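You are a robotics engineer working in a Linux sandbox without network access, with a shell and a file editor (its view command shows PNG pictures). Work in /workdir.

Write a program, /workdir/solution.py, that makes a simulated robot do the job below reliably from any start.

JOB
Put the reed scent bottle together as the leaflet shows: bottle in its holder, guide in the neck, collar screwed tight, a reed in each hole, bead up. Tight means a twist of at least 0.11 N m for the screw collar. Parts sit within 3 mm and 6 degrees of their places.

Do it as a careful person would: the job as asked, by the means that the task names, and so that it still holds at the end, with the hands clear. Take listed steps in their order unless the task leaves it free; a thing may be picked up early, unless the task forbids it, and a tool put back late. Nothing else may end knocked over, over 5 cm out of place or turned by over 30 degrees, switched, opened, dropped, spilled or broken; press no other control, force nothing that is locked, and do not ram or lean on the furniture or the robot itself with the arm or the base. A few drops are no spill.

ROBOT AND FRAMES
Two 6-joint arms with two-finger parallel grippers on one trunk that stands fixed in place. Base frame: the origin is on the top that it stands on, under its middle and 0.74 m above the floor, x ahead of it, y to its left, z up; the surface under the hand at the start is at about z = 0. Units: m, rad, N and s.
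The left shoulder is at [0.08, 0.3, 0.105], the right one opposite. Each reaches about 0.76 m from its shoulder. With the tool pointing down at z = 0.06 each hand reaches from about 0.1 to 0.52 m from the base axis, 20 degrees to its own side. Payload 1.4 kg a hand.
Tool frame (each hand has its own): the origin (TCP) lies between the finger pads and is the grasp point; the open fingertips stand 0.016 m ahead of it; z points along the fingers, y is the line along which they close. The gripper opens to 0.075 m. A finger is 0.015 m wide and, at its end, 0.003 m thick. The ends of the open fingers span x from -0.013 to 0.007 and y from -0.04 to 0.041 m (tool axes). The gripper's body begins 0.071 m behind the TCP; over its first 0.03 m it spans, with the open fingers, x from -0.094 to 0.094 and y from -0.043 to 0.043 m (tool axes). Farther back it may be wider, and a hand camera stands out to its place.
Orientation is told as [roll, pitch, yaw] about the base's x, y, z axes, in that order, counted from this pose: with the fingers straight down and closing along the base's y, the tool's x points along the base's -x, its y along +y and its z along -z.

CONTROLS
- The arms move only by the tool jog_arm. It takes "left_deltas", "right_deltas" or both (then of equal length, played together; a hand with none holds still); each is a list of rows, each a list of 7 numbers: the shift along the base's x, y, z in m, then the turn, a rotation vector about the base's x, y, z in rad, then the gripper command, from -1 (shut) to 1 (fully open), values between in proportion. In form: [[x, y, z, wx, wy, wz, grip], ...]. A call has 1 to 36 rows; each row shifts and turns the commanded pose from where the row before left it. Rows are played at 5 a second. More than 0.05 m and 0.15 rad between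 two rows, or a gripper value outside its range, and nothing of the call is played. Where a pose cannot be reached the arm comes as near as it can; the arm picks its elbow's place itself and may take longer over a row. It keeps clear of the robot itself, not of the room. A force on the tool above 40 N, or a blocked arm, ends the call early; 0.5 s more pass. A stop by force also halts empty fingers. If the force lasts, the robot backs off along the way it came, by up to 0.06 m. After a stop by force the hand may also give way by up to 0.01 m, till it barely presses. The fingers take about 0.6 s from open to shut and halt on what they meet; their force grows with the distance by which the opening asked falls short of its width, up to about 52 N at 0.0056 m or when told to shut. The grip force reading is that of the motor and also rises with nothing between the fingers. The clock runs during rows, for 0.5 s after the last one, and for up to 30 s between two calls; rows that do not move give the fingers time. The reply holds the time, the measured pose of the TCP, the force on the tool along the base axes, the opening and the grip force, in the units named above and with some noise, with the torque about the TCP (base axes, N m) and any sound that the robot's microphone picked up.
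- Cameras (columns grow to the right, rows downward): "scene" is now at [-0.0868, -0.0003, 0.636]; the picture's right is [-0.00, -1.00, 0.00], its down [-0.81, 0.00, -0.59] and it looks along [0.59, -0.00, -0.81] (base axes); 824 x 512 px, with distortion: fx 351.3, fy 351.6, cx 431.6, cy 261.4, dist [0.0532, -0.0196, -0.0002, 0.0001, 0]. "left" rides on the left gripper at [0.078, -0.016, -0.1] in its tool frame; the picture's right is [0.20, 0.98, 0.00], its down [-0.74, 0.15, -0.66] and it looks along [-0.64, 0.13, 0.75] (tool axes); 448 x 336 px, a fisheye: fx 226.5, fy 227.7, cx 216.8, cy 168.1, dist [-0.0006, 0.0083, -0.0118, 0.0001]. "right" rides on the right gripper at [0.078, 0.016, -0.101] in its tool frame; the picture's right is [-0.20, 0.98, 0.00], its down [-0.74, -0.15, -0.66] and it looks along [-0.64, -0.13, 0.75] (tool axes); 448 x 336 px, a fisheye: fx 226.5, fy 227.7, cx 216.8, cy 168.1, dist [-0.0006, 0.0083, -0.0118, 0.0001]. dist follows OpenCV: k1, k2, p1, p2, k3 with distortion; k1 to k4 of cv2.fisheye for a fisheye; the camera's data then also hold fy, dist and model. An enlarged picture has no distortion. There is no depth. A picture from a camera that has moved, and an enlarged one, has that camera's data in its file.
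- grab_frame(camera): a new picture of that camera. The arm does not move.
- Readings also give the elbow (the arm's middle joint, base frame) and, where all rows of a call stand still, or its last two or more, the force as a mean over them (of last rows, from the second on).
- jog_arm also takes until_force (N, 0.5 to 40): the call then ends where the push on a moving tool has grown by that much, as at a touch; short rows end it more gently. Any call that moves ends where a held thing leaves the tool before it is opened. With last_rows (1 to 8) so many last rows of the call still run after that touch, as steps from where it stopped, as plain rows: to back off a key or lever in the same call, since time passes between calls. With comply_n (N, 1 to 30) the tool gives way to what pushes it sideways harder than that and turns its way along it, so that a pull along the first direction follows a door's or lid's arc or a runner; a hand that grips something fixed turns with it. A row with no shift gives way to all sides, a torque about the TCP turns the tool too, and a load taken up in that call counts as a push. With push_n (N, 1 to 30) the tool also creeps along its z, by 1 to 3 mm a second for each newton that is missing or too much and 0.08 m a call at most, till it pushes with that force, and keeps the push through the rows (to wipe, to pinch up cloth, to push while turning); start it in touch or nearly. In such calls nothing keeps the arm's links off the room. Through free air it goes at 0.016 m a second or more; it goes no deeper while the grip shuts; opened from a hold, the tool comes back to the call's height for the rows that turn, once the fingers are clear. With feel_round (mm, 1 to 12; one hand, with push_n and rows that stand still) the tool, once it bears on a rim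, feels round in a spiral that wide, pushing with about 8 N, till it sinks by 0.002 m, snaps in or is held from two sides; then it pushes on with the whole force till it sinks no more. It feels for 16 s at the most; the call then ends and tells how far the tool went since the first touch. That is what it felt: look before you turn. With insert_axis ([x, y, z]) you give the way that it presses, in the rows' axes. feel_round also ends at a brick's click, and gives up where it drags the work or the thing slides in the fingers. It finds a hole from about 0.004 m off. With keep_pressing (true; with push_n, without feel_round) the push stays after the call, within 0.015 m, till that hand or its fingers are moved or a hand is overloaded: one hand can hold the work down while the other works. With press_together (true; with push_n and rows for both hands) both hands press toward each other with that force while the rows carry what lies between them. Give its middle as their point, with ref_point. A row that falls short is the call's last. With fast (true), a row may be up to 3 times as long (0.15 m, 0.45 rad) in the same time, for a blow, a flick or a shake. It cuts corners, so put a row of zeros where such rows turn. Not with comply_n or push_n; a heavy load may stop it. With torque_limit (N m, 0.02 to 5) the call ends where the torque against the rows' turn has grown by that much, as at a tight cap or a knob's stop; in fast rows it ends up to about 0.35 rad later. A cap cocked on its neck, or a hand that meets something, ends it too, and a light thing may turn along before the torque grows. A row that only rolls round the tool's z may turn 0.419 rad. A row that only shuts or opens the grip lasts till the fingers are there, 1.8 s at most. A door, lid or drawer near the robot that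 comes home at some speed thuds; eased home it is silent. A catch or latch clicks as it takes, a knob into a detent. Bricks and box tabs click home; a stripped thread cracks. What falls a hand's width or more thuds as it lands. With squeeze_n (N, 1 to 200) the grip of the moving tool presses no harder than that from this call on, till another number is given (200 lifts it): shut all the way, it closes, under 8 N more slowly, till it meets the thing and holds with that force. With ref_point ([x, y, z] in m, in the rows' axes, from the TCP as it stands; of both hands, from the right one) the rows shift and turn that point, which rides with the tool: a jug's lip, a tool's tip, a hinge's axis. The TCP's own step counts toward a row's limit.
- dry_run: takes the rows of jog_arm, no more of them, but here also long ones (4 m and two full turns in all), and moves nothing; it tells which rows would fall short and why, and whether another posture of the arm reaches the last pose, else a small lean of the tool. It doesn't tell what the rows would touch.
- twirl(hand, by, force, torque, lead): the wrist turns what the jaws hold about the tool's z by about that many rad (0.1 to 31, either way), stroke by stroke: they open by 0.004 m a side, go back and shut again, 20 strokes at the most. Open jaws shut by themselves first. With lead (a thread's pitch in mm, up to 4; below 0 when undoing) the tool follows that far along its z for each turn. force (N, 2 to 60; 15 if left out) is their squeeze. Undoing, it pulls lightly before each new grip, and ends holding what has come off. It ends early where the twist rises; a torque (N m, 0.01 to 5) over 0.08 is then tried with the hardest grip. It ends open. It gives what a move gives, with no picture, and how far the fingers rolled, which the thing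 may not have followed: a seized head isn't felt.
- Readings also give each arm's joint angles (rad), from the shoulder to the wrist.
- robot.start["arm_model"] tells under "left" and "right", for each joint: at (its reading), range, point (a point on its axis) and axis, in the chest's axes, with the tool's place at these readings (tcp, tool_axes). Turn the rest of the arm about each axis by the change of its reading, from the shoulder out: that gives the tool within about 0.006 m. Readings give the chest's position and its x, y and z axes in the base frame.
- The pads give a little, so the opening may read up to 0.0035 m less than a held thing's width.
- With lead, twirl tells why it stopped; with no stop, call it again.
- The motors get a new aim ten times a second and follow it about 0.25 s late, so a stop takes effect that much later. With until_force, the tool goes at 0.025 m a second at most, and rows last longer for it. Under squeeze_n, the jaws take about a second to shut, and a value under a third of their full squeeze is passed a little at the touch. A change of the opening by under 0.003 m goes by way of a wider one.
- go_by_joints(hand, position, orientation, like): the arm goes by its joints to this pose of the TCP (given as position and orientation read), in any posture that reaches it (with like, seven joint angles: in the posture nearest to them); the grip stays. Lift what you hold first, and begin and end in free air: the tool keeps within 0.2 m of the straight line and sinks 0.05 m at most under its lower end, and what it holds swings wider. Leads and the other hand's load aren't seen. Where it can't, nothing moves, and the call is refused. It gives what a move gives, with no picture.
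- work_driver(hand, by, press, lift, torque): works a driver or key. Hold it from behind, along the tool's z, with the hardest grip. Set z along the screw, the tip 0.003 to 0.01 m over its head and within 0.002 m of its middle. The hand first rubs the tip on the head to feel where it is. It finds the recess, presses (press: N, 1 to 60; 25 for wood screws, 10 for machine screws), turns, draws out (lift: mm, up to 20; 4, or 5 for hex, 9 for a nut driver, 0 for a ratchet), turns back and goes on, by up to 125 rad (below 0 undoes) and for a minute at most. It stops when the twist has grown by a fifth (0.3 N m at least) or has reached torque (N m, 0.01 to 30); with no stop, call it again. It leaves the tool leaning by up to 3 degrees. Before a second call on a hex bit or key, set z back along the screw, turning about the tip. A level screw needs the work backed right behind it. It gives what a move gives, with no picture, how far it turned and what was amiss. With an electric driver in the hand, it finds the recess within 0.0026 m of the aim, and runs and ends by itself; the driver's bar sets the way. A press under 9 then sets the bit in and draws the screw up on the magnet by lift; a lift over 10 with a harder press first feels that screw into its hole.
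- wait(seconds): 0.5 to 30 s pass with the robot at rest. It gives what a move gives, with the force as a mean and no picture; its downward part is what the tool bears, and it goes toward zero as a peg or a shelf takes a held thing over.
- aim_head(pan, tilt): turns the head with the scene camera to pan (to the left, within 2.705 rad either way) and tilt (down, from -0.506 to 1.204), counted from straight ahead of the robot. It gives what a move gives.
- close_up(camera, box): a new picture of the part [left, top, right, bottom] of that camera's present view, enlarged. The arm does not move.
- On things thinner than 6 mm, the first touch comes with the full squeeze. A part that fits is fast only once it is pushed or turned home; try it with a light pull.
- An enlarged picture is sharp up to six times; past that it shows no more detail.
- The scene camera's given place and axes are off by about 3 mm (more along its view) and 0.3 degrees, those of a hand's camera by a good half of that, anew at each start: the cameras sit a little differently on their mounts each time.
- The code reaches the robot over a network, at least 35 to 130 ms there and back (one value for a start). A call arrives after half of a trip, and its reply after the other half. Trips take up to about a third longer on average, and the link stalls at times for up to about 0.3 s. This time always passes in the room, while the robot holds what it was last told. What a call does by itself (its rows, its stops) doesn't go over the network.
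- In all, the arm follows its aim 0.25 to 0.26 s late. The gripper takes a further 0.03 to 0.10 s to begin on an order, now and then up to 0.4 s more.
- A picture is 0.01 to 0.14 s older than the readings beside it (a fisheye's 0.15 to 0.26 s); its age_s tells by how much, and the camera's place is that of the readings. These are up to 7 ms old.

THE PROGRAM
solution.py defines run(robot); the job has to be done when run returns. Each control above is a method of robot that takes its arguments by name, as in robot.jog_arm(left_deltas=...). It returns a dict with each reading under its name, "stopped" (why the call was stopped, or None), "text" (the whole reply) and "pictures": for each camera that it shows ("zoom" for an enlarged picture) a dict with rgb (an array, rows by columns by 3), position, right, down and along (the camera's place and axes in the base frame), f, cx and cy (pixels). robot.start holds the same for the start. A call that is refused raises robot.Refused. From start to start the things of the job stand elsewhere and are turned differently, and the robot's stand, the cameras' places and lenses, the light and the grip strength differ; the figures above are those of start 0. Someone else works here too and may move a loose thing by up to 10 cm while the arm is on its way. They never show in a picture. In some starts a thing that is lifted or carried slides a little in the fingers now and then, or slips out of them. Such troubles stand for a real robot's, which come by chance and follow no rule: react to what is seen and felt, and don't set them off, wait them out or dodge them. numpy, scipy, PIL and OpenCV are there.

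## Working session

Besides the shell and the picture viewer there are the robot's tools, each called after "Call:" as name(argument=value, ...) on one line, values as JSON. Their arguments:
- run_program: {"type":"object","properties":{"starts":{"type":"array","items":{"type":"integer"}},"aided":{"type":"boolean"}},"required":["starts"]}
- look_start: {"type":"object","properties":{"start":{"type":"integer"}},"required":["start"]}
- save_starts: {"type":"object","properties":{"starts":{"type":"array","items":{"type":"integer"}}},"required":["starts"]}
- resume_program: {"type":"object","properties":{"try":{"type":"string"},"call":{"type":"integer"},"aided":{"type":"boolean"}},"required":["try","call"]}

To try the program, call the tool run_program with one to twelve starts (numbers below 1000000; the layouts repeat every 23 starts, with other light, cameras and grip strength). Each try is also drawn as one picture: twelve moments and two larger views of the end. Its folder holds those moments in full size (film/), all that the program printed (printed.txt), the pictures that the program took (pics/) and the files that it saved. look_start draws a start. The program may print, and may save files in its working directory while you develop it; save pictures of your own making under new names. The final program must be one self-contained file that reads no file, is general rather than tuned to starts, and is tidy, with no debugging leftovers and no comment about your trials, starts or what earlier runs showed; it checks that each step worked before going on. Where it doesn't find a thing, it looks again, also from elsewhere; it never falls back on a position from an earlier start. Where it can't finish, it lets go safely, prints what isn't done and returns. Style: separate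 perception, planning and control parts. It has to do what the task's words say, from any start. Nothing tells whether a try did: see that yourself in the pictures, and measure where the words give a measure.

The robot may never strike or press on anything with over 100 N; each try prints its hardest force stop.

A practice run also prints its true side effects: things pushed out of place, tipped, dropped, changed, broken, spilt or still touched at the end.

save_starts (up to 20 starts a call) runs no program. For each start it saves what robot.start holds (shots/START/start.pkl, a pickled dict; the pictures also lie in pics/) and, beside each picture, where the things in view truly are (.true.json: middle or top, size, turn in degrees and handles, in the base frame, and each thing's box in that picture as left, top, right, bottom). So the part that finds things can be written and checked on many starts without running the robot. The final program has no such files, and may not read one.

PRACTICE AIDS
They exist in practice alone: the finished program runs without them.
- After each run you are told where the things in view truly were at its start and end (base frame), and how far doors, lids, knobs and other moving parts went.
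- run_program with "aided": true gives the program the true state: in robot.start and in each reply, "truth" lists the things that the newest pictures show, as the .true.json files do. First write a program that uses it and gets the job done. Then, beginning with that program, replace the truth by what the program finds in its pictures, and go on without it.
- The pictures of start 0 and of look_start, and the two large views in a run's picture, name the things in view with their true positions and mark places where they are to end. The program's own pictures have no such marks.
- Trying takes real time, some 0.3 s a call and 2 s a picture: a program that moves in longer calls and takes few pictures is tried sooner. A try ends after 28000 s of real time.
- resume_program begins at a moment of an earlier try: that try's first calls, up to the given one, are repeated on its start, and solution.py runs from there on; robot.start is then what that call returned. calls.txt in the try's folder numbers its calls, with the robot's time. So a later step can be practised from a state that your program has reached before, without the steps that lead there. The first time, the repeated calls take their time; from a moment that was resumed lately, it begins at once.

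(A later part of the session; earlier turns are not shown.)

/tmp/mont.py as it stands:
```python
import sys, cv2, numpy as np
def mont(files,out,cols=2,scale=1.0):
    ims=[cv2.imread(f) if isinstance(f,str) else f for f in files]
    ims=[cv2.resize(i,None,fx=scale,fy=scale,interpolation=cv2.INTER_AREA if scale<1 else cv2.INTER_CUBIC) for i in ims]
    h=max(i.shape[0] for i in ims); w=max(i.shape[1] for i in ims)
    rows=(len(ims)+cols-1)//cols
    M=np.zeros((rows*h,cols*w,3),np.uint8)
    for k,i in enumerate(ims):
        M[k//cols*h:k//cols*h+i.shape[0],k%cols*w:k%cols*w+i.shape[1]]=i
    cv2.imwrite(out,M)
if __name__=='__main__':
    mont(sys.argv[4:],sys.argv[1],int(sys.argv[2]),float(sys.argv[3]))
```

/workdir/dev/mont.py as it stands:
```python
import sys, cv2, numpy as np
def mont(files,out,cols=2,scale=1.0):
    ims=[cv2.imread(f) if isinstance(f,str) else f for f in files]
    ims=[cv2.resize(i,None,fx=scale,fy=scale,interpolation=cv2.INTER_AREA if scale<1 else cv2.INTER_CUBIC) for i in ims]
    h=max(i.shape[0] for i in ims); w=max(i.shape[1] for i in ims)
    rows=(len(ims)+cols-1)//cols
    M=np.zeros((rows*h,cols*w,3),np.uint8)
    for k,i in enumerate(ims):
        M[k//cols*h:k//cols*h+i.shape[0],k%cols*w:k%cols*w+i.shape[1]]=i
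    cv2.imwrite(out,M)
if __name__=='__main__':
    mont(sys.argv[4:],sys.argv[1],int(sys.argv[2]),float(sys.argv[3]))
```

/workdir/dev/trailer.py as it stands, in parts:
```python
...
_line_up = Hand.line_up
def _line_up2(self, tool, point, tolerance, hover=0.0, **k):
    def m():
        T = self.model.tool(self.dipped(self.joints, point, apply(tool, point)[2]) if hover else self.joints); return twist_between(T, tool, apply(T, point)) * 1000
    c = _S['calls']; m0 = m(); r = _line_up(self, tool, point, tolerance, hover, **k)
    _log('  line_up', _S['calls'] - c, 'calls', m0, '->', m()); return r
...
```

Call:
run_program(starts=[48,58,57,65,72,73,75,78,79,85,89,91], aided=true)

```text
start 48: the program ran to its end; ended at 423 s after 188 calls; force stops 0; side effects: none; picture: runs/024_start48/film.png
truly, at the start (base frame, m): diffuser bottle middle [0.084, -0.116, 0.044], turned -43.0 degrees; reed guide middle [0.25, 0.068, 0.011], turned 178.0 degrees; diffuser reed middle [0.328, -0.302, 0.089], turned -88.0 degrees; diffuser reed middle [0.333, -0.334, 0.088], turned -65.0 degrees; diffuser reed middle [0.33, -0.37, 0.089], turned -88.0 degrees; diffuser reed middle [0.331, -0.404, 0.089], turned -88.0 degrees; diffuser reed middle [0.332, -0.438, 0.089], turned -88.0 degrees; screw collar middle [0.179, 0.137, 0.01], turned 29.0 degrees; reed rack middle [0.332, -0.369, 0.022], turned -88.0 degrees; leaflet middle [0.497, -0.175, 0.133], turned -89.0 degrees; bottle holder middle [0.2, -0.18, 0.016], turned -90.0 degrees
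truly, at the end (base frame, m): diffuser bottle middle [0.2, -0.18, 0.056], turned -92.0 degrees; reed guide middle [0.2, -0.18, 0.102], turned 154.0 degrees; diffuser reed middle [0.328, -0.302, 0.089], turned -88.0 degrees; diffuser reed middle [0.333, -0.334, 0.088], turned -65.0 degrees; diffuser reed middle [0.299, -0.044, 0.004], turned 90.0 degrees; diffuser reed middle [0.331, -0.404, 0.089], turned -88.0 degrees; diffuser reed middle [0.332, -0.438, 0.089], turned -88.0 degrees; screw collar middle [0.2, -0.18, 0.098], turned -9.0 degrees; reed rack middle [0.332, -0.369, 0.022], turned -88.0 degrees; bottle holder middle [0.2, -0.18, 0.016], turned -90.0 degrees
Not done: the guide holds only 0 of the 5 reeds.
Traceback (most recent call last):
  File "solution.py", line 2609, in run
    try: MAIN(robot)
         ~~~~^^^^^^^
  File "solution.py", line 2497, in MAIN
    def MAIN(robot): _run(robot)
                     ~~~~^^^^^^^
  File "solution.py", line 2488, in run
    job.assemble()
    ~~~~~~~~~~~~^^
  File "solution.py", line 2465, in assemble
    self.persist(self.place_reed)
    ~~~~~~~~~~~~^^^^^^^^^^^^^^^^^
  File "solution.py", line 2452, in persist
    return step(*arguments)
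  File "solution.py", line 2409, in place_reed
    self.enter_hole(hand, plan, earlier)
    ~~~~~~~~~~~~~~~^^^^^^^^^^^^^^^^^^^^^
  File "solution.py", line 2363, in enter_hole
    if not hand.line_up(tool_at(top), hand.load.position, [0.0008, 0.0008, 0.002, 0.02, 0.02, 0.2], 0.008, 4):
           ~~~~~~~~~~~~^^^^^^^^^^^^^^^^^^^^^^^^^^^^^^^^^^^^^^^^^^^^^^^^^^^^^^^^^^^^^^^^^^^^^^^^^^^^^^^^^^^^^^
TypeError: _line_up2() takes from 4 to 5 positional arguments but 6 were given

start 58: the program ran to its end; ended at 453 s after 204 calls; force stops 0; side effects: none; picture: runs/024_start58/film.png
truly, at the start (base frame, m): diffuser bottle middle [0.11, -0.122, 0.044], turned 168.0 degrees; reed guide middle [0.169, 0.027, 0.011], turned 147.0 degrees; diffuser reed middle [0.273, -0.363, 0.089], turned -121.0 degrees; diffuser reed middle [0.256, -0.392, 0.089], turned -121.0 degrees; diffuser reed middle [0.238, -0.421, 0.089], turned -121.0 degrees; diffuser reed middle [0.221, -0.45, 0.089], turned -121.0 degrees; diffuser reed middle [0.203, -0.479, 0.089], turned -121.0 degrees; screw collar middle [0.342, -0.017, 0.01], turned -175.0 degrees; reed rack middle [0.24, -0.421, 0.022], turned -121.0 degrees
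truly, at the end (base frame, m): diffuser bottle middle [0.3, -0.18, 0.056], turned 89.0 degrees; reed guide middle [0.3, -0.179, 0.102], turned 101.0 degrees; diffuser reed middle [0.302, -0.024, 0.004], turned -136.0 degrees; diffuser reed middle [0.256, -0.392, 0.089], turned -121.0 degrees; diffuser reed middle [0.238, -0.421, 0.089], turned -121.0 degrees; diffuser reed middle [0.221, -0.45, 0.089], turned -121.0 degrees; diffuser reed middle [0.203, -0.479, 0.089], turned -121.0 degrees; screw collar middle [0.3, -0.18, 0.098], turned 166.0 degrees; reed rack middle [0.24, -0.421, 0.022], turned -121.0 degrees; bottle holder middle [0.3, -0.18, 0.016], turned -90.0 degrees
Not done: the guide holds only 0 of the 5 reeds.
Traceback (most recent call last):
  File "solution.py", line 2609, in run
    try: MAIN(robot)
         ~~~~^^^^^^^
  File "solution.py", line 2497, in MAIN
    def MAIN(robot): _run(robot)
                     ~~~~^^^^^^^
  File "solution.py", line 2488, in run
    job.assemble()
    ~~~~~~~~~~~~^^
  File "solution.py", line 2465, in assemble
    self.persist(self.place_reed)
    ~~~~~~~~~~~~^^^^^^^^^^^^^^^^^
  File "solution.py", line 2452, in persist
    return step(*arguments)
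  File "solution.py", line 2409, in place_reed
    self.enter_hole(hand, plan, earlier)
    ~~~~~~~~~~~~~~~^^^^^^^^^^^^^^^^^^^^^
  File "solution.py", line 2363, in enter_hole
    if not hand.line_up(tool_at(top), hand.load.position, [0.0008, 0.0008, 0.002, 0.02, 0.02, 0.2], 0.008, 4):
           ~~~~~~~~~~~~^^^^^^^^^^^^^^^^^^^^^^^^^^^^^^^^^^^^^^^^^^^^^^^^^^^^^^^^^^^^^^^^^^^^^^^^^^^^^^^^^^^^^^
TypeError: _line_up2() takes from 4 to 5 positional arguments but 6 were given

start 57: the program ran to its end; ended at 513 s after 227 calls; force stops 0; side effects: none; picture: runs/024_start57/film.png
truly, at the start (base frame, m): diffuser bottle middle [0.28, -0.034, 0.044], turned 47.0 degrees; reed guide middle [0.374, -0.094, 0.011], turned 83.0 degrees; diffuser reed middle [0.303, -0.344, 0.089], turned -109.0 degrees; diffuser reed middle [0.292, -0.376, 0.089], turned -109.0 degrees; diffuser reed middle [0.281, -0.408, 0.089], turned -109.0 degrees; diffuser reed middle [0.27, -0.44, 0.089], turned -109.0 degrees; diffuser reed middle [0.259, -0.473, 0.089], turned -109.0 degrees; screw collar middle [0.177, -0.132, 0.01], turned -169.0 degrees; reed rack middle [0.282, -0.408, 0.022], turned -109.0 degrees; bottle holder middle [0.35, -0.23, 0.016], turned -90.0 degrees
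truly, at the end (base frame, m): diffuser bottle middle [0.35, -0.23, 0.056], turned -92.0 degrees; reed guide middle [0.349, -0.23, 0.102], turned 61.0 degrees; diffuser reed middle [0.303, -0.344, 0.089], turned -109.0 degrees; diffuser reed middle [0.363, -0.08, 0.004], turned 45.0 degrees; diffuser reed middle [0.281, -0.408, 0.089], turned -109.0 degrees; diffuser reed middle [0.27, -0.44, 0.089], turned -109.0 degrees; diffuser reed middle [0.259, -0.473, 0.089], turned -109.0 degrees; screw collar middle [0.35, -0.23, 0.098], turned 134.0 degrees; reed rack middle [0.282, -0.408, 0.022], turned -109.0 degrees; bottle holder middle [0.35, -0.23, 0.016], turned -90.0 degrees
Trouble: the bottle is not in the fingers as it was.
Not done: the guide holds only 0 of the 5 reeds.
Traceback (most recent call last):
  File "solution.py", line 2609, in run
    try: MAIN(robot)
         ~~~~^^^^^^^
  File "solution.py", line 2497, in MAIN
    def MAIN(robot): _run(robot)
                     ~~~~^^^^^^^
  File "solution.py", line 2488, in run
    job.assemble()
    ~~~~~~~~~~~~^^
  File "solution.py", line 2465, in assemble
    self.persist(self.place_reed)
    ~~~~~~~~~~~~^^^^^^^^^^^^^^^^^
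  File "solution.py", line 2452, in persist
    return step(*arguments)
  File "solution.py", line 2409, in place_reed
    self.enter_hole(hand, plan, earlier)
    ~~~~~~~~~~~~~~~^^^^^^^^^^^^^^^^^^^^^
  File "solution.py", line 2363, in enter_hole
    if not hand.line_up(tool_at(top), hand.load.position, [0.0008, 0.0008, 0.002, 0.02, 0.02, 0.2], 0.008, 4):
           ~~~~~~~~~~~~^^^^^^^^^^^^^^^^^^^^^^^^^^^^^^^^^^^^^^^^^^^^^^^^^^^^^^^^^^^^^^^^^^^^^^^^^^^^^^^^^^^^^^
TypeError: _line_up2() takes from 4 to 5 positional arguments but 6 were given

start 65: the program ran to its end; ended at 455 s after 198 calls; force stops 2, the hardest at 44 N; side effects: reed rack is still touched; reed is still touched; picture: runs/024_start65/film.png
truly, at the start (base frame, m): diffuser bottle middle [0.221, 0.086, 0.044], turned -118.0 degrees; reed guide middle [0.187, 0.192, 0.011], turned 21.0 degrees; diffuser reed middle [0.214, -0.245, 0.027], turned -89.0 degrees; diffuser reed middle [0.214, -0.279, 0.027], turned -92.0 degrees; diffuser reed middle [0.213, -0.313, 0.027], turned 95.0 degrees; diffuser reed middle [0.213, -0.347, 0.027], turned -92.0 degrees; diffuser reed middle [0.212, -0.38, 0.027], turned -89.0 degrees; screw collar middle [0.121, 0.013, 0.01], turned -39.0 degrees; leaflet middle [0.484, -0.117, 0.133], turned -80.0 degrees; reed rack middle [0.146, -0.312, 0.03], turned -91.0 degrees; bottle holder middle [0.25, -0.08, 0.016], turned -90.0 degrees
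truly, at the end (base frame, m): diffuser bottle middle [0.25, -0.078, 0.056], turned -89.0 degrees; reed guide middle [0.25, -0.078, 0.102], turned -36.0 degrees; diffuser reed middle [0.239, -0.199, 0.068], turned -92.0 degrees; diffuser reed middle [0.297, -0.263, 0.025], turned 10.0 degrees; diffuser reed middle [0.33, -0.255, 0.026], turned -163.0 degrees; diffuser reed middle [0.363, -0.253, 0.026], turned 9.0 degrees; diffuser reed middle [0.395, -0.245, 0.026], turned 8.0 degrees; screw collar middle [0.25, -0.078, 0.098], turned -68.0 degrees; reed rack middle [0.319, -0.181, 0.03], turned 7.0 degrees; bottle holder middle [0.25, -0.079, 0.016], turned -90.0 degrees; leaflet middle [0.522, -0.112, 0.133], turned -81.0 degrees
Not done: the guide holds only 0 of the 5 reeds; the right hand still holds the reed.
Traceback (most recent call last):
  File "solution.py", line 2609, in run
    try: MAIN(robot)
         ~~~~^^^^^^^
  File "solution.py", line 2497, in MAIN
    def MAIN(robot): _run(robot)
                     ~~~~^^^^^^^
  File "solution.py", line 2488, in run
    job.assemble()
    ~~~~~~~~~~~~^^
  File "solution.py", line 2465, in assemble
    self.persist(self.place_reed)
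    ~~~~~~~~~~~~^^^^^^^^^^^^^^^^^
  File "solution.py", line 2452, in persist
    return step(*arguments)
  File "solution.py", line 2409, in place_reed
    self.enter_hole(hand, plan, earlier)
    ~~~~~~~~~~~~~~~^^^^^^^^^^^^^^^^^^^^^
  File "solution.py", line 2363, in enter_hole
    if not hand.line_up(tool_at(top), hand.load.position, [0.0008, 0.0008, 0.002, 0.02, 0.02, 0.2], 0.008, 4):
           ~~~~~~~~~~~~^^^^^^^^^^^^^^^^^^^^^^^^^^^^^^^^^^^^^^^^^^^^^^^^^^^^^^^^^^^^^^^^^^^^^^^^^^^^^^^^^^^^^^
TypeError: _line_up2() takes from 4 to 5 positional arguments but 6 were given

start 72: the simulator could not run this start; take another

start 73: the simulator could not run this start; take another

start 75: the program ran to its end; ended at 470 s after 204 calls; force stops 0; side effects: none; picture: runs/024_start75/film.png
truly, at the start (base frame, m): diffuser bottle middle [0.363, 0.27, 0.044], turned -159.0 degrees; reed guide middle [0.205, -0.091, 0.011], turned -79.0 degrees; diffuser reed middle [0.389, -0.196, 0.089], turned -119.0 degrees; diffuser reed middle [0.371, -0.225, 0.089], turned -119.0 degrees; diffuser reed middle [0.355, -0.255, 0.089], turned -119.0 degrees; diffuser reed middle [0.338, -0.286, 0.089], turned -97.0 degrees; diffuser reed middle [0.321, -0.313, 0.089], turned -119.0 degrees; screw collar middle [0.473, 0.006, 0.01], turned -35.0 degrees; reed rack middle [0.356, -0.254, 0.022], turned -119.0 degrees; bottle holder middle [0.35, -0.08, 0.016], turned -90.0 degrees; leaflet middle [0.631, -0.056, 0.133], turned -86.0 degrees
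truly, at the end (base frame, m): diffuser bottle middle [0.35, -0.08, 0.056], turned 87.0 degrees; reed guide middle [0.35, -0.08, 0.102], turned -99.0 degrees; diffuser reed middle [0.388, -0.196, 0.089], turned -119.0 degrees; diffuser reed middle [0.371, -0.225, 0.089], turned -119.0 degrees; diffuser reed middle [0.354, -0.255, 0.089], turned -119.0 degrees; diffuser reed middle [0.338, -0.286, 0.089], turned -97.0 degrees; diffuser reed middle [0.379, 0.051, 0.004], turned 85.0 degrees; screw collar middle [0.35, -0.08, 0.098], turned -24.0 degrees; reed rack middle [0.356, -0.254, 0.022], turned -119.0 degrees
Not done: the guide holds only 0 of the 5 reeds.
Traceback (most recent call last):
  File "solution.py", line 2609, in run
    try: MAIN(robot)
         ~~~~^^^^^^^
  File "solution.py", line 2497, in MAIN
    def MAIN(robot): _run(robot)
                     ~~~~^^^^^^^
  File "solution.py", line 2488, in run
    job.assemble()
    ~~~~~~~~~~~~^^
  File "solution.py", line 2465, in assemble
    self.persist(self.place_reed)
    ~~~~~~~~~~~~^^^^^^^^^^^^^^^^^
  File "solution.py", line 2452, in persist
    return step(*arguments)
  File "solution.py", line 2409, in place_reed
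    self.enter_hole(hand, plan, earlier)
    ~~~~~~~~~~~~~~~^^^^^^^^^^^^^^^^^^^^^
  File "solution.py", line 2363, in enter_hole
    if not hand.line_up(tool_at(top), hand.load.position, [0.0008, 0.0008, 0.002, 0.02, 0.02, 0.2], 0.008, 4):
           ~~~~~~~~~~~~^^^^^^^^^^^^^^^^^^^^^^^^^^^^^^^^^^^^^^^^^^^^^^^^^^^^^^^^^^^^^^^^^^^^^^^^^^^^^^^^^^^^^^
TypeError: _line_up2() takes from 4 to 5 positional arguments but 6 were given

start 78: the program ran to its end; ended at 848 s after 349 calls; force stops 0; side effects: none; picture: runs/024_start78/film.png
truly, at the start (base frame, m): diffuser bottle middle [0.211, 0.35, 0.044], turned 8.0 degrees; reed guide middle [0.168, -0.023, 0.011], turned -3.0 degrees; diffuser reed middle [0.321, -0.067, 0.089], turned -119.0 degrees; diffuser reed middle [0.304, -0.097, 0.089], turned -119.0 degrees; diffuser reed middle [0.288, -0.126, 0.089], turned -119.0 degrees; diffuser reed middle [0.271, -0.156, 0.089], turned -119.0 degrees; diffuser reed middle [0.254, -0.186, 0.089], turned -119.0 degrees; screw collar middle [0.171, 0.164, 0.01], turned 146.0 degrees; reed rack middle [0.289, -0.127, 0.022], turned -119.0 degrees; bottle holder middle [0.3, 0.07, 0.016], turned -90.0 degrees; leaflet middle [0.504, 0.009, 0.133], turned -92.0 degrees
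truly, at the end (base frame, m): diffuser bottle middle [0.3, 0.07, 0.056], turned -2.0 degrees; reed guide middle [0.3, 0.07, 0.102], turned 24.0 degrees; diffuser reed middle [0.321, -0.067, 0.089], turned -119.0 degrees; diffuser reed middle [0.304, -0.097, 0.089], turned -119.0 degrees; diffuser reed middle [0.287, -0.126, 0.089], turned -119.0 degrees; diffuser reed middle [0.271, -0.156, 0.089], turned -119.0 degrees; diffuser reed middle [0.145, -0.008, 0.004], turned 131.0 degrees; screw collar middle [0.3, 0.07, 0.098], turned 141.0 degrees
Trouble: the bottle is not in the fingers as it was.
Trouble: the bottle has slipped out of the fingers.
Not done: the guide holds only 0 of the 5 reeds.
Traceback (most recent call last):
  File "solution.py", line 2609, in run
    try: MAIN(robot)
         ~~~~^^^^^^^
  File "solution.py", line 2497, in MAIN
    def MAIN(robot): _run(robot)
                     ~~~~^^^^^^^
  File "solution.py", line 2488, in run
    job.assemble()
    ~~~~~~~~~~~~^^
  File "solution.py", line 2465, in assemble
    self.persist(self.place_reed)
    ~~~~~~~~~~~~^^^^^^^^^^^^^^^^^
  File "solution.py", line 2452, in persist
    return step(*arguments)
  File "solution.py", line 2409, in place_reed
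    self.enter_hole(hand, plan, earlier)
    ~~~~~~~~~~~~~~~^^^^^^^^^^^^^^^^^^^^^
  File "solution.py", line 2363, in enter_hole
    if not hand.line_up(tool_at(top), hand.load.position, [0.0008, 0.0008, 0.002, 0.02, 0.02, 0.2], 0.008, 4):
           ~~~~~~~~~~~~^^^^^^^^^^^^^^^^^^^^^^^^^^^^^^^^^^^^^^^^^^^^^^^^^^^^^^^^^^^^^^^^^^^^^^^^^^^^^^^^^^^^^^
TypeError: _line_up2() takes from 4 to 5 positional arguments but 6 were given

start 79: the program ran to its end; ended at 492 s after 218 calls; force stops 1, the hardest at 45 N; side effects: reed is still touched; picture: runs/024_start79/film.png
truly, at the start (base frame, m): diffuser bottle middle [0.23, 0.114, 0.044], turned 131.0 degrees; reed guide middle [0.363, -0.123, 0.011], turned 19.0 degrees; diffuser reed middle [0.215, -0.381, 0.089], turned -102.0 degrees; diffuser reed middle [0.207, -0.414, 0.089], turned -102.0 degrees; diffuser reed middle [0.2, -0.447, 0.089], turned -102.0 degrees; diffuser reed middle [0.193, -0.48, 0.089], turned -102.0 degrees; diffuser reed middle [0.186, -0.514, 0.089], turned -102.0 degrees; screw collar middle [0.199, -0.119, 0.01], turned -21.0 degrees; bottle holder middle [0.3, -0.23, 0.016], turned -90.0 degrees; leaflet middle [0.556, -0.347, 0.133], turned -89.0 degrees; reed rack middle [0.202, -0.447, 0.022], turned -102.0 degrees
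truly, at the end (base frame, m): diffuser bottle middle [0.3, -0.23, 0.056], turned 88.0 degrees; reed guide middle [0.3, -0.23, 0.102], turned 4.0 degrees; diffuser reed middle [0.13, -0.108, 0.057], turned 91.0 degrees; diffuser reed middle [0.21, -0.415, 0.089], turned -102.0 degrees; diffuser reed middle [0.204, -0.447, 0.089], turned -102.0 degrees; diffuser reed middle [0.192, -0.481, 0.089], turned -102.0 degrees; diffuser reed middle [0.189, -0.514, 0.089], turned -102.0 degrees; screw collar middle [0.3, -0.23, 0.098], turned -57.0 degrees; bottle holder middle [0.3, -0.23, 0.016], turned -90.0 degrees; reed rack middle [0.202, -0.447, 0.022], turned -102.0 degrees
Not done: the guide holds only 0 of the 5 reeds; the right hand still holds the reed.
Traceback (most recent call last):
  File "solution.py", line 2609, in run
    try: MAIN(robot)
         ~~~~^^^^^^^
  File "solution.py", line 2497, in MAIN
    def MAIN(robot): _run(robot)
                     ~~~~^^^^^^^
  File "solution.py", line 2488, in run
    job.assemble()
    ~~~~~~~~~~~~^^
  File "solution.py", line 2465, in assemble
    self.persist(self.place_reed)
    ~~~~~~~~~~~~^^^^^^^^^^^^^^^^^
  File "solution.py", line 2452, in persist
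    return step(*arguments)
  File "solution.py", line 2409, in place_reed
    self.enter_hole(hand, plan, earlier)
    ~~~~~~~~~~~~~~~^^^^^^^^^^^^^^^^^^^^^
  File "solution.py", line 2363, in enter_hole
    if not hand.line_up(tool_at(top), hand.load.position, [0.0008, 0.0008, 0.002, 0.02, 0.02, 0.2], 0.008, 4):
           ~~~~~~~~~~~~^^^^^^^^^^^^^^^^^^^^^^^^^^^^^^^^^^^^^^^^^^^^^^^^^^^^^^^^^^^^^^^^^^^^^^^^^^^^^^^^^^^^^^
TypeError: _line_up2() takes from 4 to 5 positional arguments but 6 were given

start 85: the program ran to its end; ended at 436 s after 183 calls; force stops 0; side effects: none; picture: runs/024_start85/film.png
truly, at the start (base frame, m): diffuser bottle middle [0.371, 0.391, 0.044], turned -129.0 degrees; reed guide middle [0.224, 0.052, 0.011], turned -53.0 degrees; diffuser reed middle [0.232, -0.048, 0.089], turned -61.0 degrees; diffuser reed middle [0.249, -0.077, 0.089], turned -61.0 degrees; diffuser reed middle [0.265, -0.107, 0.089], turned -61.0 degrees; diffuser reed middle [0.282, -0.137, 0.089], turned -61.0 degrees; diffuser reed middle [0.299, -0.166, 0.089], turned -61.0 degrees; screw collar middle [0.211, 0.393, 0.01], turned 25.0 degrees; bottle holder middle [0.35, 0.12, 0.016], turned -90.0 degrees; leaflet middle [0.593, 0.199, 0.133], turned -77.0 degrees; reed rack middle [0.266, -0.106, 0.022], turned -61.0 degrees
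truly, at the end (base frame, m): diffuser bottle middle [0.35, 0.12, 0.056], turned 179.0 degrees; reed guide middle [0.35, 0.12, 0.102], turned -30.0 degrees; diffuser reed middle [0.232, -0.048, 0.089], turned -61.0 degrees; diffuser reed middle [0.249, -0.077, 0.089], turned -61.0 degrees; diffuser reed middle [0.265, -0.107, 0.089], turned -61.0 degrees; diffuser reed middle [0.282, -0.137, 0.089], turned -61.0 degrees; diffuser reed middle [0.203, 0.116, 0.004], turned -135.0 degrees; screw collar middle [0.35, 0.12, 0.098], turned -57.0 degrees
Not done: the guide holds only 0 of the 5 reeds.
Traceback (most recent call last):
  File "solution.py", line 2609, in run
    try: MAIN(robot)
         ~~~~^^^^^^^
  File "solution.py", line 2497, in MAIN
    def MAIN(robot): _run(robot)
                     ~~~~^^^^^^^
  File "solution.py", line 2488, in run
    job.assemble()
    ~~~~~~~~~~~~^^
  File "solution.py", line 2465, in assemble
    self.persist(self.place_reed)
    ~~~~~~~~~~~~^^^^^^^^^^^^^^^^^
  File "solution.py", line 2452, in persist
    return step(*arguments)
  File "solution.py", line 2409, in place_reed
    self.enter_hole(hand, plan, earlier)
    ~~~~~~~~~~~~~~~^^^^^^^^^^^^^^^^^^^^^
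  File "solution.py", line 2363, in enter_hole
    if not hand.line_up(tool_at(top), hand.load.position, [0.0008, 0.0008, 0.002, 0.02, 0.02, 0.2], 0.008, 4):
           ~~~~~~~~~~~~^^^^^^^^^^^^^^^^^^^^^^^^^^^^^^^^^^^^^^^^^^^^^^^^^^^^^^^^^^^^^^^^^^^^^^^^^^^^^^^^^^^^^^
TypeError: _line_up2() takes from 4 to 5 positional arguments but 6 were given

start 89: the program ran to its end; ended at 467 s after 197 calls; force stops 1, the hardest at 43 N; side effects: reed is still touched; picture: runs/024_start89/film.png
truly, at the start (base frame, m): diffuser bottle middle [0.417, -0.134, 0.044], turned 128.0 degrees; reed guide middle [0.185, -0.32, 0.011], turned -98.0 degrees; diffuser reed middle [0.348, -0.246, 0.089], turned -82.0 degrees; diffuser reed middle [0.353, -0.28, 0.089], turned -82.0 degrees; diffuser reed middle [0.357, -0.314, 0.089], turned -82.0 degrees; diffuser reed middle [0.362, -0.348, 0.089], turned -82.0 degrees; diffuser reed middle [0.367, -0.381, 0.089], turned -82.0 degrees; screw collar middle [0.195, -0.027, 0.01], turned 169.0 degrees; reed rack middle [0.359, -0.313, 0.022], turned -82.0 degrees; bottle holder middle [0.3, -0.13, 0.016], turned -90.0 degrees; leaflet middle [0.575, -0.057, 0.133], turned -90.0 degrees
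truly, at the end (base frame, m): diffuser bottle middle [0.3, -0.13, 0.056], turned 88.0 degrees; reed guide middle [0.3, -0.13, 0.102], turned -12.0 degrees; diffuser reed middle [0.16, -0.139, 0.051], turned -179.0 degrees; diffuser reed middle [0.353, -0.28, 0.089], turned -82.0 degrees; diffuser reed middle [0.357, -0.314, 0.089], turned -82.0 degrees; diffuser reed middle [0.362, -0.348, 0.089], turned -82.0 degrees; diffuser reed middle [0.367, -0.381, 0.089], turned -82.0 degrees; screw collar middle [0.3, -0.13, 0.098], turned 138.0 degrees; bottle holder middle [0.3, -0.13, 0.016], turned -90.0 degrees; reed rack middle [0.359, -0.313, 0.022], turned -82.0 degrees; leaflet middle [0.575, -0.057, 0.133], turned -90.0 degrees
Not done: the guide holds only 0 of the 5 reeds; the right hand still holds the reed.
Traceback (most recent call last):
  File "solution.py", line 2609, in run
    try: MAIN(robot)
         ~~~~^^^^^^^
  File "solution.py", line 2497, in MAIN
    def MAIN(robot): _run(robot)
                     ~~~~^^^^^^^
  File "solution.py", line 2488, in run
    job.assemble()
    ~~~~~~~~~~~~^^
  File "solution.py", line 2465, in assemble
    self.persist(self.place_reed)
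    ~~~~~~~~~~~~^^^^^^^^^^^^^^^^^
  File "solution.py", line 2452, in persist
    return step(*arguments)
  File "solution.py", line 2409, in place_reed
    self.enter_hole(hand, plan, earlier)
    ~~~~~~~~~~~~~~~^^^^^^^^^^^^^^^^^^^^^
  File "solution.py", line 2363, in enter_hole
    if not hand.line_up(tool_at(top), hand.load.position, [0.0008, 0.0008, 0.002, 0.02, 0.02, 0.2], 0.008, 4):
           ~~~~~~~~~~~~^^^^^^^^^^^^^^^^^^^^^^^^^^^^^^^^^^^^^^^^^^^^^^^^^^^^^^^^^^^^^^^^^^^^^^^^^^^^^^^^^^^^^^
TypeError: _line_up2() takes from 4 to 5 positional arguments but 6 were given

start 91: the program ran to its end; ended at 464 s after 195 calls; force stops 0; side effects: none; picture: runs/024_start91/film.png
truly, at the start (base frame, m): diffuser bottle middle [0.205, 0.079, 0.044], turned -61.0 degrees; reed guide middle [0.276, 0.353, 0.011], turned 68.0 degrees; diffuser reed middle [0.326, 0.017, 0.089], turned -88.0 degrees; diffuser reed middle [0.327, -0.017, 0.089], turned -88.0 degrees; diffuser reed middle [0.328, -0.051, 0.089], turned -88.0 degrees; diffuser reed middle [0.329, -0.085, 0.089], turned -88.0 degrees; diffuser reed middle [0.33, -0.119, 0.089], turned -88.0 degrees; screw collar middle [0.383, 0.236, 0.01], turned -156.0 degrees; bottle holder middle [0.35, 0.12, 0.016], turned -90.0 degrees; reed rack middle [0.33, -0.05, 0.022], turned -88.0 degrees; leaflet middle [0.585, 0.042, 0.133], turned -87.0 degrees
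truly, at the end (base frame, m): diffuser bottle middle [0.35, 0.12, 0.056], turned -2.0 degrees; reed guide middle [0.35, 0.12, 0.102], turned 20.0 degrees; diffuser reed middle [0.369, 0.012, 0.089], turned -123.0 degrees; diffuser reed middle [0.362, -0.021, 0.089], turned -99.0 degrees; diffuser reed middle [0.354, -0.053, 0.088], turned -79.0 degrees; diffuser reed middle [0.351, -0.086, 0.089], turned -101.0 degrees; diffuser reed middle [0.237, -0.022, 0.004], turned 5.0 degrees; screw collar middle [0.35, 0.12, 0.098], turned -179.0 degrees
Not done: the guide holds only 0 of the 5 reeds.
Traceback (most recent call last):
  File "solution.py", line 2609, in run
    try: MAIN(robot)
         ~~~~^^^^^^^
  File "solution.py", line 2497, in MAIN
    def MAIN(robot): _run(robot)
                     ~~~~^^^^^^^
  File "solution.py", line 2488, in run
    job.assemble()
    ~~~~~~~~~~~~^^
  File "solution.py", line 2465, in assemble
    self.persist(self.place_reed)
    ~~~~~~~~~~~~^^^^^^^^^^^^^^^^^
  File "solution.py", line 2452, in persist
    return step(*arguments)
  File "solution.py", line 2409, in place_reed
    self.enter_hole(hand, plan, earlier)
    ~~~~~~~~~~~~~~~^^^^^^^^^^^^^^^^^^^^^
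  File "solution.py", line 2363, in enter_hole
    if not hand.line_up(tool_at(top), hand.load.position, [0.0008, 0.0008, 0.002, 0.02, 0.02, 0.2], 0.008, 4):
           ~~~~~~~~~~~~^^^^^^^^^^^^^^^^^^^^^^^^^^^^^^^^^^^^^^^^^^^^^^^^^^^^^^^^^^^^^^^^^^^^^^^^^^^^^^^^^^^^^^
TypeError: _line_up2() takes from 4 to 5 positional arguments but 6 were given
```

```bash
cd /workdir; sed -i 's/def _line_up2(self, tool, point, tolerance, hover=0.0, \*\*k):/def _line_up2(self, tool, point, tolerance, hover=0.0, tries=8):/; s/r = _line_up(self, tool, point, tolerance, hover, \*\*k)/r = _line_up(self, tool, point, tolerance, hover, tries)/' dev/trailer.py; cd runs; for s in 65 79 89 91; do echo "== $s"; grep -E "STOPPED|set_down|park" 024_start$s/log.txt | tail -n 6 | cut -c1-200; tail -n 7 024_start$s/moves.txt | sed 's/bias.*F//' | cut -c1-170; done; python3 ../dev/mont.py /tmp/m.png 2 1 024_start65/film/11*.png 024_start79/film/11*.png 024_start89/film/11*.png 024_start91/film/11*.png
```

```text
== 65
[187 420s] set_down right reed 
[190 434s] jog_arm STOPPED stopped in row 14 (right hand): the force on the tool passed its limit at 44 N (the readings are from after the stop); the commanded pose is now the measured one []
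[191 437s] park left
[194 448s] set_down right reed 
[197 455s] jog_arm STOPPED stopped in row 12 (right hand): the force on the tool passed its limit at 43 N (the readings are from after the stop); the commanded pose is now the measured one []
[197 455s] park left
188 right 0 25 want [-526.3 1208.  -436.3  803.3  -17.1 -254.5] miss [ -9.4  17.5  28.5 -30.3  19.6  -0.4]  [0.2, -1.0, 4.2]
189 right 0 5 want [  -9.1   46.5   98.6 -129.5   19.6   -0.7] miss [ 12.9  61.8  64.4 -98.3 -18.3  -0.3]  [7.0, -2.5, 24.5]
191 left 1 6 want [  40.5   27.4 -160.3  110.6 -104.6  -10. ] miss [-1.6 -0.5 13.1 -6.3  4.4 -3.2]  [0.6, -0.6, 1.1]
192 left 0 20 want [1419.3 -528.1  235.  -107.   870.3 1103.3] miss [ 30.1   0.   13.7  -7.5 -24.8  -5.7]  [0.5, -0.4, 0.0]
193 right 1 5 want [  12.7 -107.   -48.6   58.8  -27.6  -20.1] miss [ -3.1 -14.9 -22.   14.5   0.5   0.7]  [1.2, -0.6, 0.8]
195 right 0 4 want [  3.3  89.2  68.2 -92.2   0.7  20.8] miss [ -7.   22.3  13.3 -28.1  -0.8  -1.1]  [2.0, -1.1, 12.0]
196 right 0 5 want [  -6.6   51.3   83.4 -127.3   -0.7   -1.5] miss [   2.4   57.4   63.5 -112.9  -15.5   -0.2]  [6.4, -2.3, 29.1]
== 79
[204 419s] set_down right reed 
[210 468s] jog_arm STOPPED stopped in row 32 (right hand): the arm was blocked (upper arm on something outside); the commanded pose is now the measured one []
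[211 470s] park left
[214 479s] set_down right reed 
[217 492s] jog_arm STOPPED stopped in row 18 (right hand): the force on the tool passed its limit at 45 N (the readings are from after the stop); the commanded pose is now the measured one []
[217 492s] park left
206 right 0 58 want [2024.2  544.4  943.4 -131.8 -565.2  659.4] miss [-2.8 13.  -8.  -3.7  2.   2.6]  [0.2, 0.4, 0.3]
207 right 0 5 want [  -2.4   96.2   30.7 -125.1    2.2    2.2] miss [ -2.   29.8 -14.1 -26.3   1.7   0.9]  [2.0, -1.2, 3.2]
211 left 1 6 want [  24.    11.6 -128.4   36.5  -89.5   52.1] miss [ 2.1  9.2 -6.3 -2.6 -0.3 -6. ]  [-0.2, -0.7, 1.5]
212 left 0 22 want [ 1128.5 -1034.1   768.2   109.8   982.9   856. ] miss [ 14.   -6.   15.4 -10.  -13.1   2.8]  [-0.2, 0.4, 0.2]
213 right 1 7 want [  -2.5   93.  -180.3   86.4    1.7    2.1] miss [-12.1   5.5  -4.1  -9.4  15.   10. ]  [1.1, 0.7, 0.3]
215 right 0 23 want [   6.1 1303.8    0.3   70.5  -26.4  -25.8] miss [ -4.9 -12.3  12.5  13.3  -6.5   6.1]  [-0.8, 1.0, 0.0]
216 right 0 4 want [ -4.6  63.   48.7 -97.9  -6.3   5.7] miss [ -5.2  15.8  10.  -22.8  -4.1  -1.9]  [1.3, -0.4, 6.8]
== 89
[165 365s] park left
[188 430s] set_down right reed 
[192 454s] jog_arm STOPPED stopped in row 27 (right hand): the force on the tool passed its limit at 43 N (the readings are from after the stop); the commanded pose is now the measured one []
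[193 457s] park left
[195 465s] set_down right reed 
[196 467s] park left
184 right 0 2 want [  8.5  -4.8  11.6 -21.6 -11.4  -4.5] miss [-4.1  0.2  3.8 -4.   1.9 -0.3]  [0.6, 0.1, 0.9]
185 right 0 14 want [-268.   -51.9   64.5  -17.5  205.4  168. ] miss [ 3.3  3.4 -4.1  3.1 -0.  -4.2]  [-0.3, 1.0, 0.0]
188 right 1 9 want [  -1.3   84.1 -236.7  152.2    1.     0.8] miss [ 1.3 -5.7  3.8  0.5  0.6  0.4]  [1.8, 0.3, 1.9]
189 right 0 23 want [-1028.7   -20.   1190.1    97.    513.  -1007.2] miss [ 3.   0.8 -2.1 -4.7 10.3 -5.5]  [0.9, -0.4, -0.8]
190 right 0 7 want [   2.7   93.5   68.4 -168.2   10.2   -5.2] miss [  0.1  13.8  11.6 -28.7   8.2   1.5]  [-0.8, 0.6, -0.7]
193 left 1 11 want [   0.2  103.8 -330.9  227.4   -0.1   -0.2] miss [  0.5  16.7 -30.8   6.2   0.7   3.4]  [-4.3, 1.2, -2.9]
194 left 0 22 want [1411.3 -767.8  556.7 -130.   929.6 1014.4] miss [-8.8  6.3 -5.8 10.8 11.2  8.9]  [0.3, 0.1, 1.0]
== 91
[157 356s] park left
[185 431s] set_down right reed 
[191 450s] park right
[193 459s] park left
[194 464s] park right
[194 464s] park left
187 right 0 35 want [ -590.   -681.3  1784.2  -356.6   595.2 -2018.1] miss [  3.6 -12.1   1.4  -5.2   0.7  -8.2]  [0.1, 0.7, -1.6]
188 right 0 6 want [   3.5   73.9   70.7 -160.3    0.8   -8. ] miss [ 0.2 -7.4  2.3 -2.   1.6 -4.3]  [1.8, -0.2, -0.5]
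189 right 1 5 want [ 0.  51.2  0.   0.   0.   0. ] miss [ 2.5 -2.8 -2.4  3.1 -1.9 -1.1]  [-0.4, 1.0, -1.1]
191 right 0 7 want [   0.2 -100.6  -70.5  171.    -0.    -0.2] miss [-0.7  2.7 -2.9  9.  -1.3  0.1]  [-0.3, 0.3, 0.0]
192 right 0 24 want [-1175.3   -53.  -1257.3   771.1  -609.1  1973.5] miss [-0.9  9.6 -9.3  6.1 -0.1  4.8]  [0.7, 0.5, -1.2]
193 left 1 8 want [ 138.2  -19.4  -70.5   11.3 -220.2  -33. ] miss [ 1.  -3.2 12.7 -5.7 -3.2  3.6]  [-0.2, -1.2, -2.2]
194 left 0 11 want [ 636.    38.8 -101.4 -133.3  854.   804.7] miss [ -3.9 -24.1  16.1 -12.6   9.3  -0.8]  [1.3, 0.7, 1.2]
```

View /tmp/m.png

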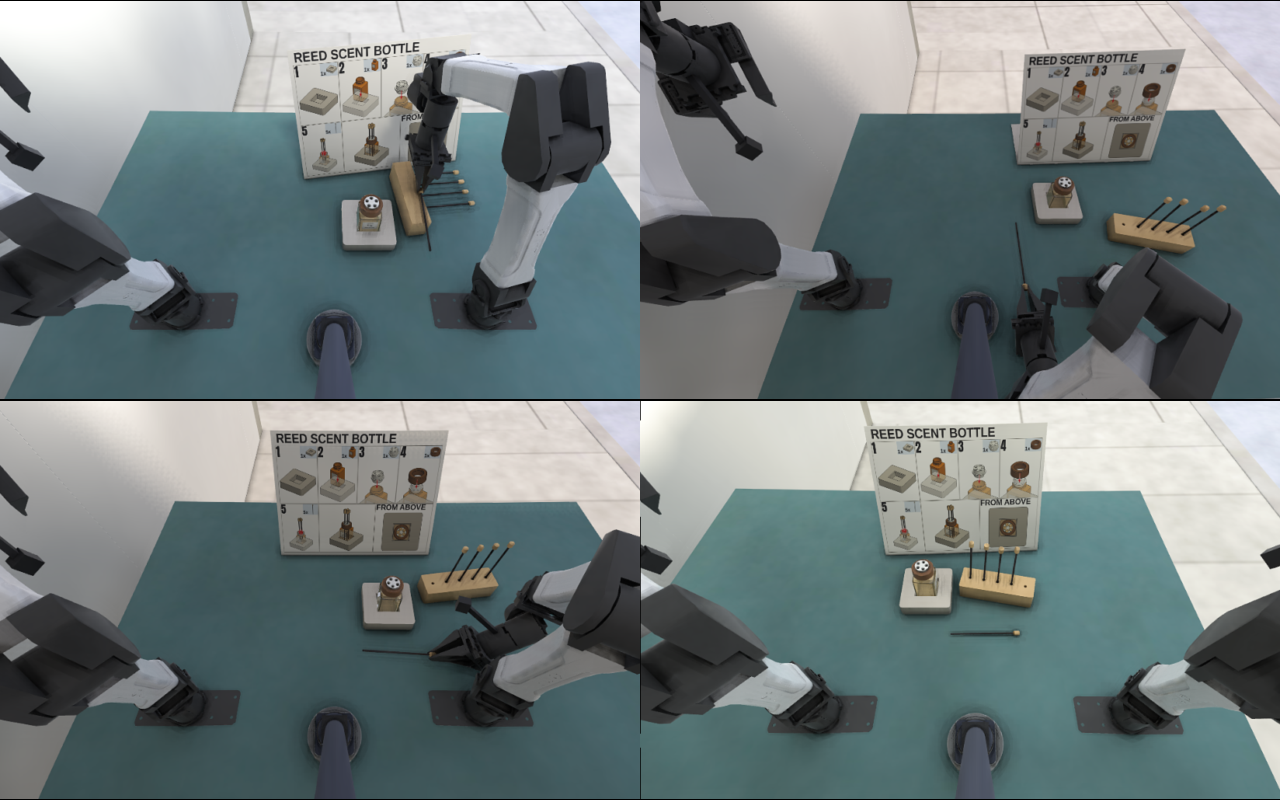

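```bash
cd /workdir/runs; sed -n '/CHECKPOINT tight/,$p' 024_start65/log.txt | sed 's/sd \[.*//' | cut -c1-150 | head -24; awk '$1>=160 && $1<=189' 024_start65/moves.txt | sed 's/bias.*F//' | cut -c1-150; grep "find rack" 024_start91/log.txt; python3 ../dev/mont.py /tmp/m.png 2 .8 024_start65/film/0[89]*.png 024_start65/film/10*.png 024_start91/film/10*.png; ls 024_start65/film
```

```text
[167 352s] CHECKPOINT tight
[167 352s] take_reed
[167 352s] park left
[167 352s] reed right 1.5 -0.002209172558865742 [ 132.7 -241.7   30.8]
[167 352s] calibrate right
[167 352s] calibrate right 
[171 377s]   stem 090_stem_look_at_reed q 1.00 n 53 [ 0.  -2.7  0.   0.   0.   0.3] 
[171 377s]   bead q 0.74 [-0.  -0.2 -0.1  0.  -4.4 -2.2]
[173 382s]   line_up 0 calls [ 0.8  0.4  1.4 -3.3 -6.   0.4] -> [ 0.8  0.4  1.4 -3.3 -6.   0.4]
[174 384s]   grip width 10.4 force 7.8
[176 390s] bring_reed right
[176 390s]   approach cost 0.14
[176 390s]   hole 1 yaw 0.87 flaws 0.36 [31.8 31.8 17.2]
[180 408s]   fit 091_holder_register q 0.77 n 276 [-1.7  1.4 -1.7  5.   2.7  6.2] 
[182 408s]   guide q 0.87 [  0.    1.2  -0.    0.   -0.  -22.4]
[182 408s]   guide q 0.99 [ 0.8 -1.6  0.6 -0.1  0.1 -5.8]
[182 408s]   stem 092_stem_measure q 0.61 n 53 [   0.8    2.9   -6.3  105.  -141.1    0. ] 
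[186 417s]   guide q 0.90 [-0.  -0.1 -0.   0.1  0.   0.8]
[186 417s]   guide q 1.00 [ 0.9 -1.5  0.6 -0.1  0.1 -6.7]
[186 417s]   stem 093_stem_measure_reed_over q 1.00 n 83 [-0.7 -1.  -0.   8.4  3.8  0. ] 
[187 420s] set_down right reed 
[190 434s] jog_arm STOPPED stopped in row 14 (right hand): the force on the tool passed its limit at 44 N (the readings are from after the stop); the 
[191 437s] park left
[194 448s] set_down right reed 
170 right 0 15 want [ 967.8  410.1  602.2 -131.5   73.9 -209.7] miss [ 4.5 -4.9  1.9 -1.4 -6.3 -0.6]  [-0.2, 0.0, -0.1]
172 right 0 4 want [ -5.2  16.5  69.3 -90.   -6.9   7.2] miss [-1.4 -4.9  2.1 -4.4 -6.2 -5.5]  [0.3, 0.7, 0.2]
173 right 0 5 want [ -1.2  19.7  49.9 -76.8  -6.2  -5.8] miss [ 3.4 -4.  -2.9  1.5 -4.  -3.3]  [-1.2, -0.8, -1.1]
175 right 1 8 want [ -23.6  150.7 -189.7   39.2   -1.8   23.5] miss [ -3.7  -1.2  -3.5 -48.6   1.9   7.4]  [-2.6, 1.5, 0.4]
176 right 1 6 want [  -4.2  -44.2 -112.8  103.8    1.8    7.9] miss [ -1.7 -16.   -4.4  -9.5   1.4   6.1]  [0.4, -0.4, -0.9]
177 right 0 29 want [  660.1 -1028.3   654.6 -1272.2    33.    158.8] miss [ 5.9  4.   2.1 -3.7 -5.6  1.5]  [-0.3, 0.9, 0.0]
179 left 0 20 want [-1466.9   515.8   -40.2    -2.5  -755.8 -1091.6] miss [-1.4  0.  17.5  7.2  6.5  2.7]  [-0.3, 0.5, -0.7]
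183 right 0 11 want [ -18.5   91.4 -218.4  301.4   26.3  -23.1] miss [  2.4  -6.  -10.7   5.5  -2.7   3.5]  [0.5, -0.1, -0.9]
184 right 0 12 want [  26.2 -227.8   65.8  150.9  -26.    -1.4] miss [  7.6   5.   -0.4   3.2 -12.5   4.1]  [0.1, -0.4, -0.2]
187 right 1 7 want [  -2.1   74.7 -187.2  112.6    2.1    0.4] miss [10.7  4.2 -5.2 -0.7 -8.7 -0.2]  [-0.4, -0.9, -1.3]
188 right 0 25 want [-526.3 1208.  -436.3  803.3  -17.1 -254.5] miss [ -9.4  17.5  28.5 -30.3  19.6  -0.4]  [0.2, -1.0, 4.2]
189 right 0 5 want [  -9.1   46.5   98.6 -129.5   19.6   -0.7] miss [ 12.9  61.8  64.4 -98.3 -18.3  -0.3]  [7.0, -2.5, 24.5]
[14 24s] find rack  [326.3 -50.4  22. ] q 0.84
[155 356s] find rack  [353.8 -53.4  22.1] q 0.87
00_0s.png
01_21s.png
02_42s.png
03_72s.png
04_96s.png
05_116s.png
06_154s.png
07_195s.png
08_250s.png
09_331s.png
10_385s.png
11_455s.png
```

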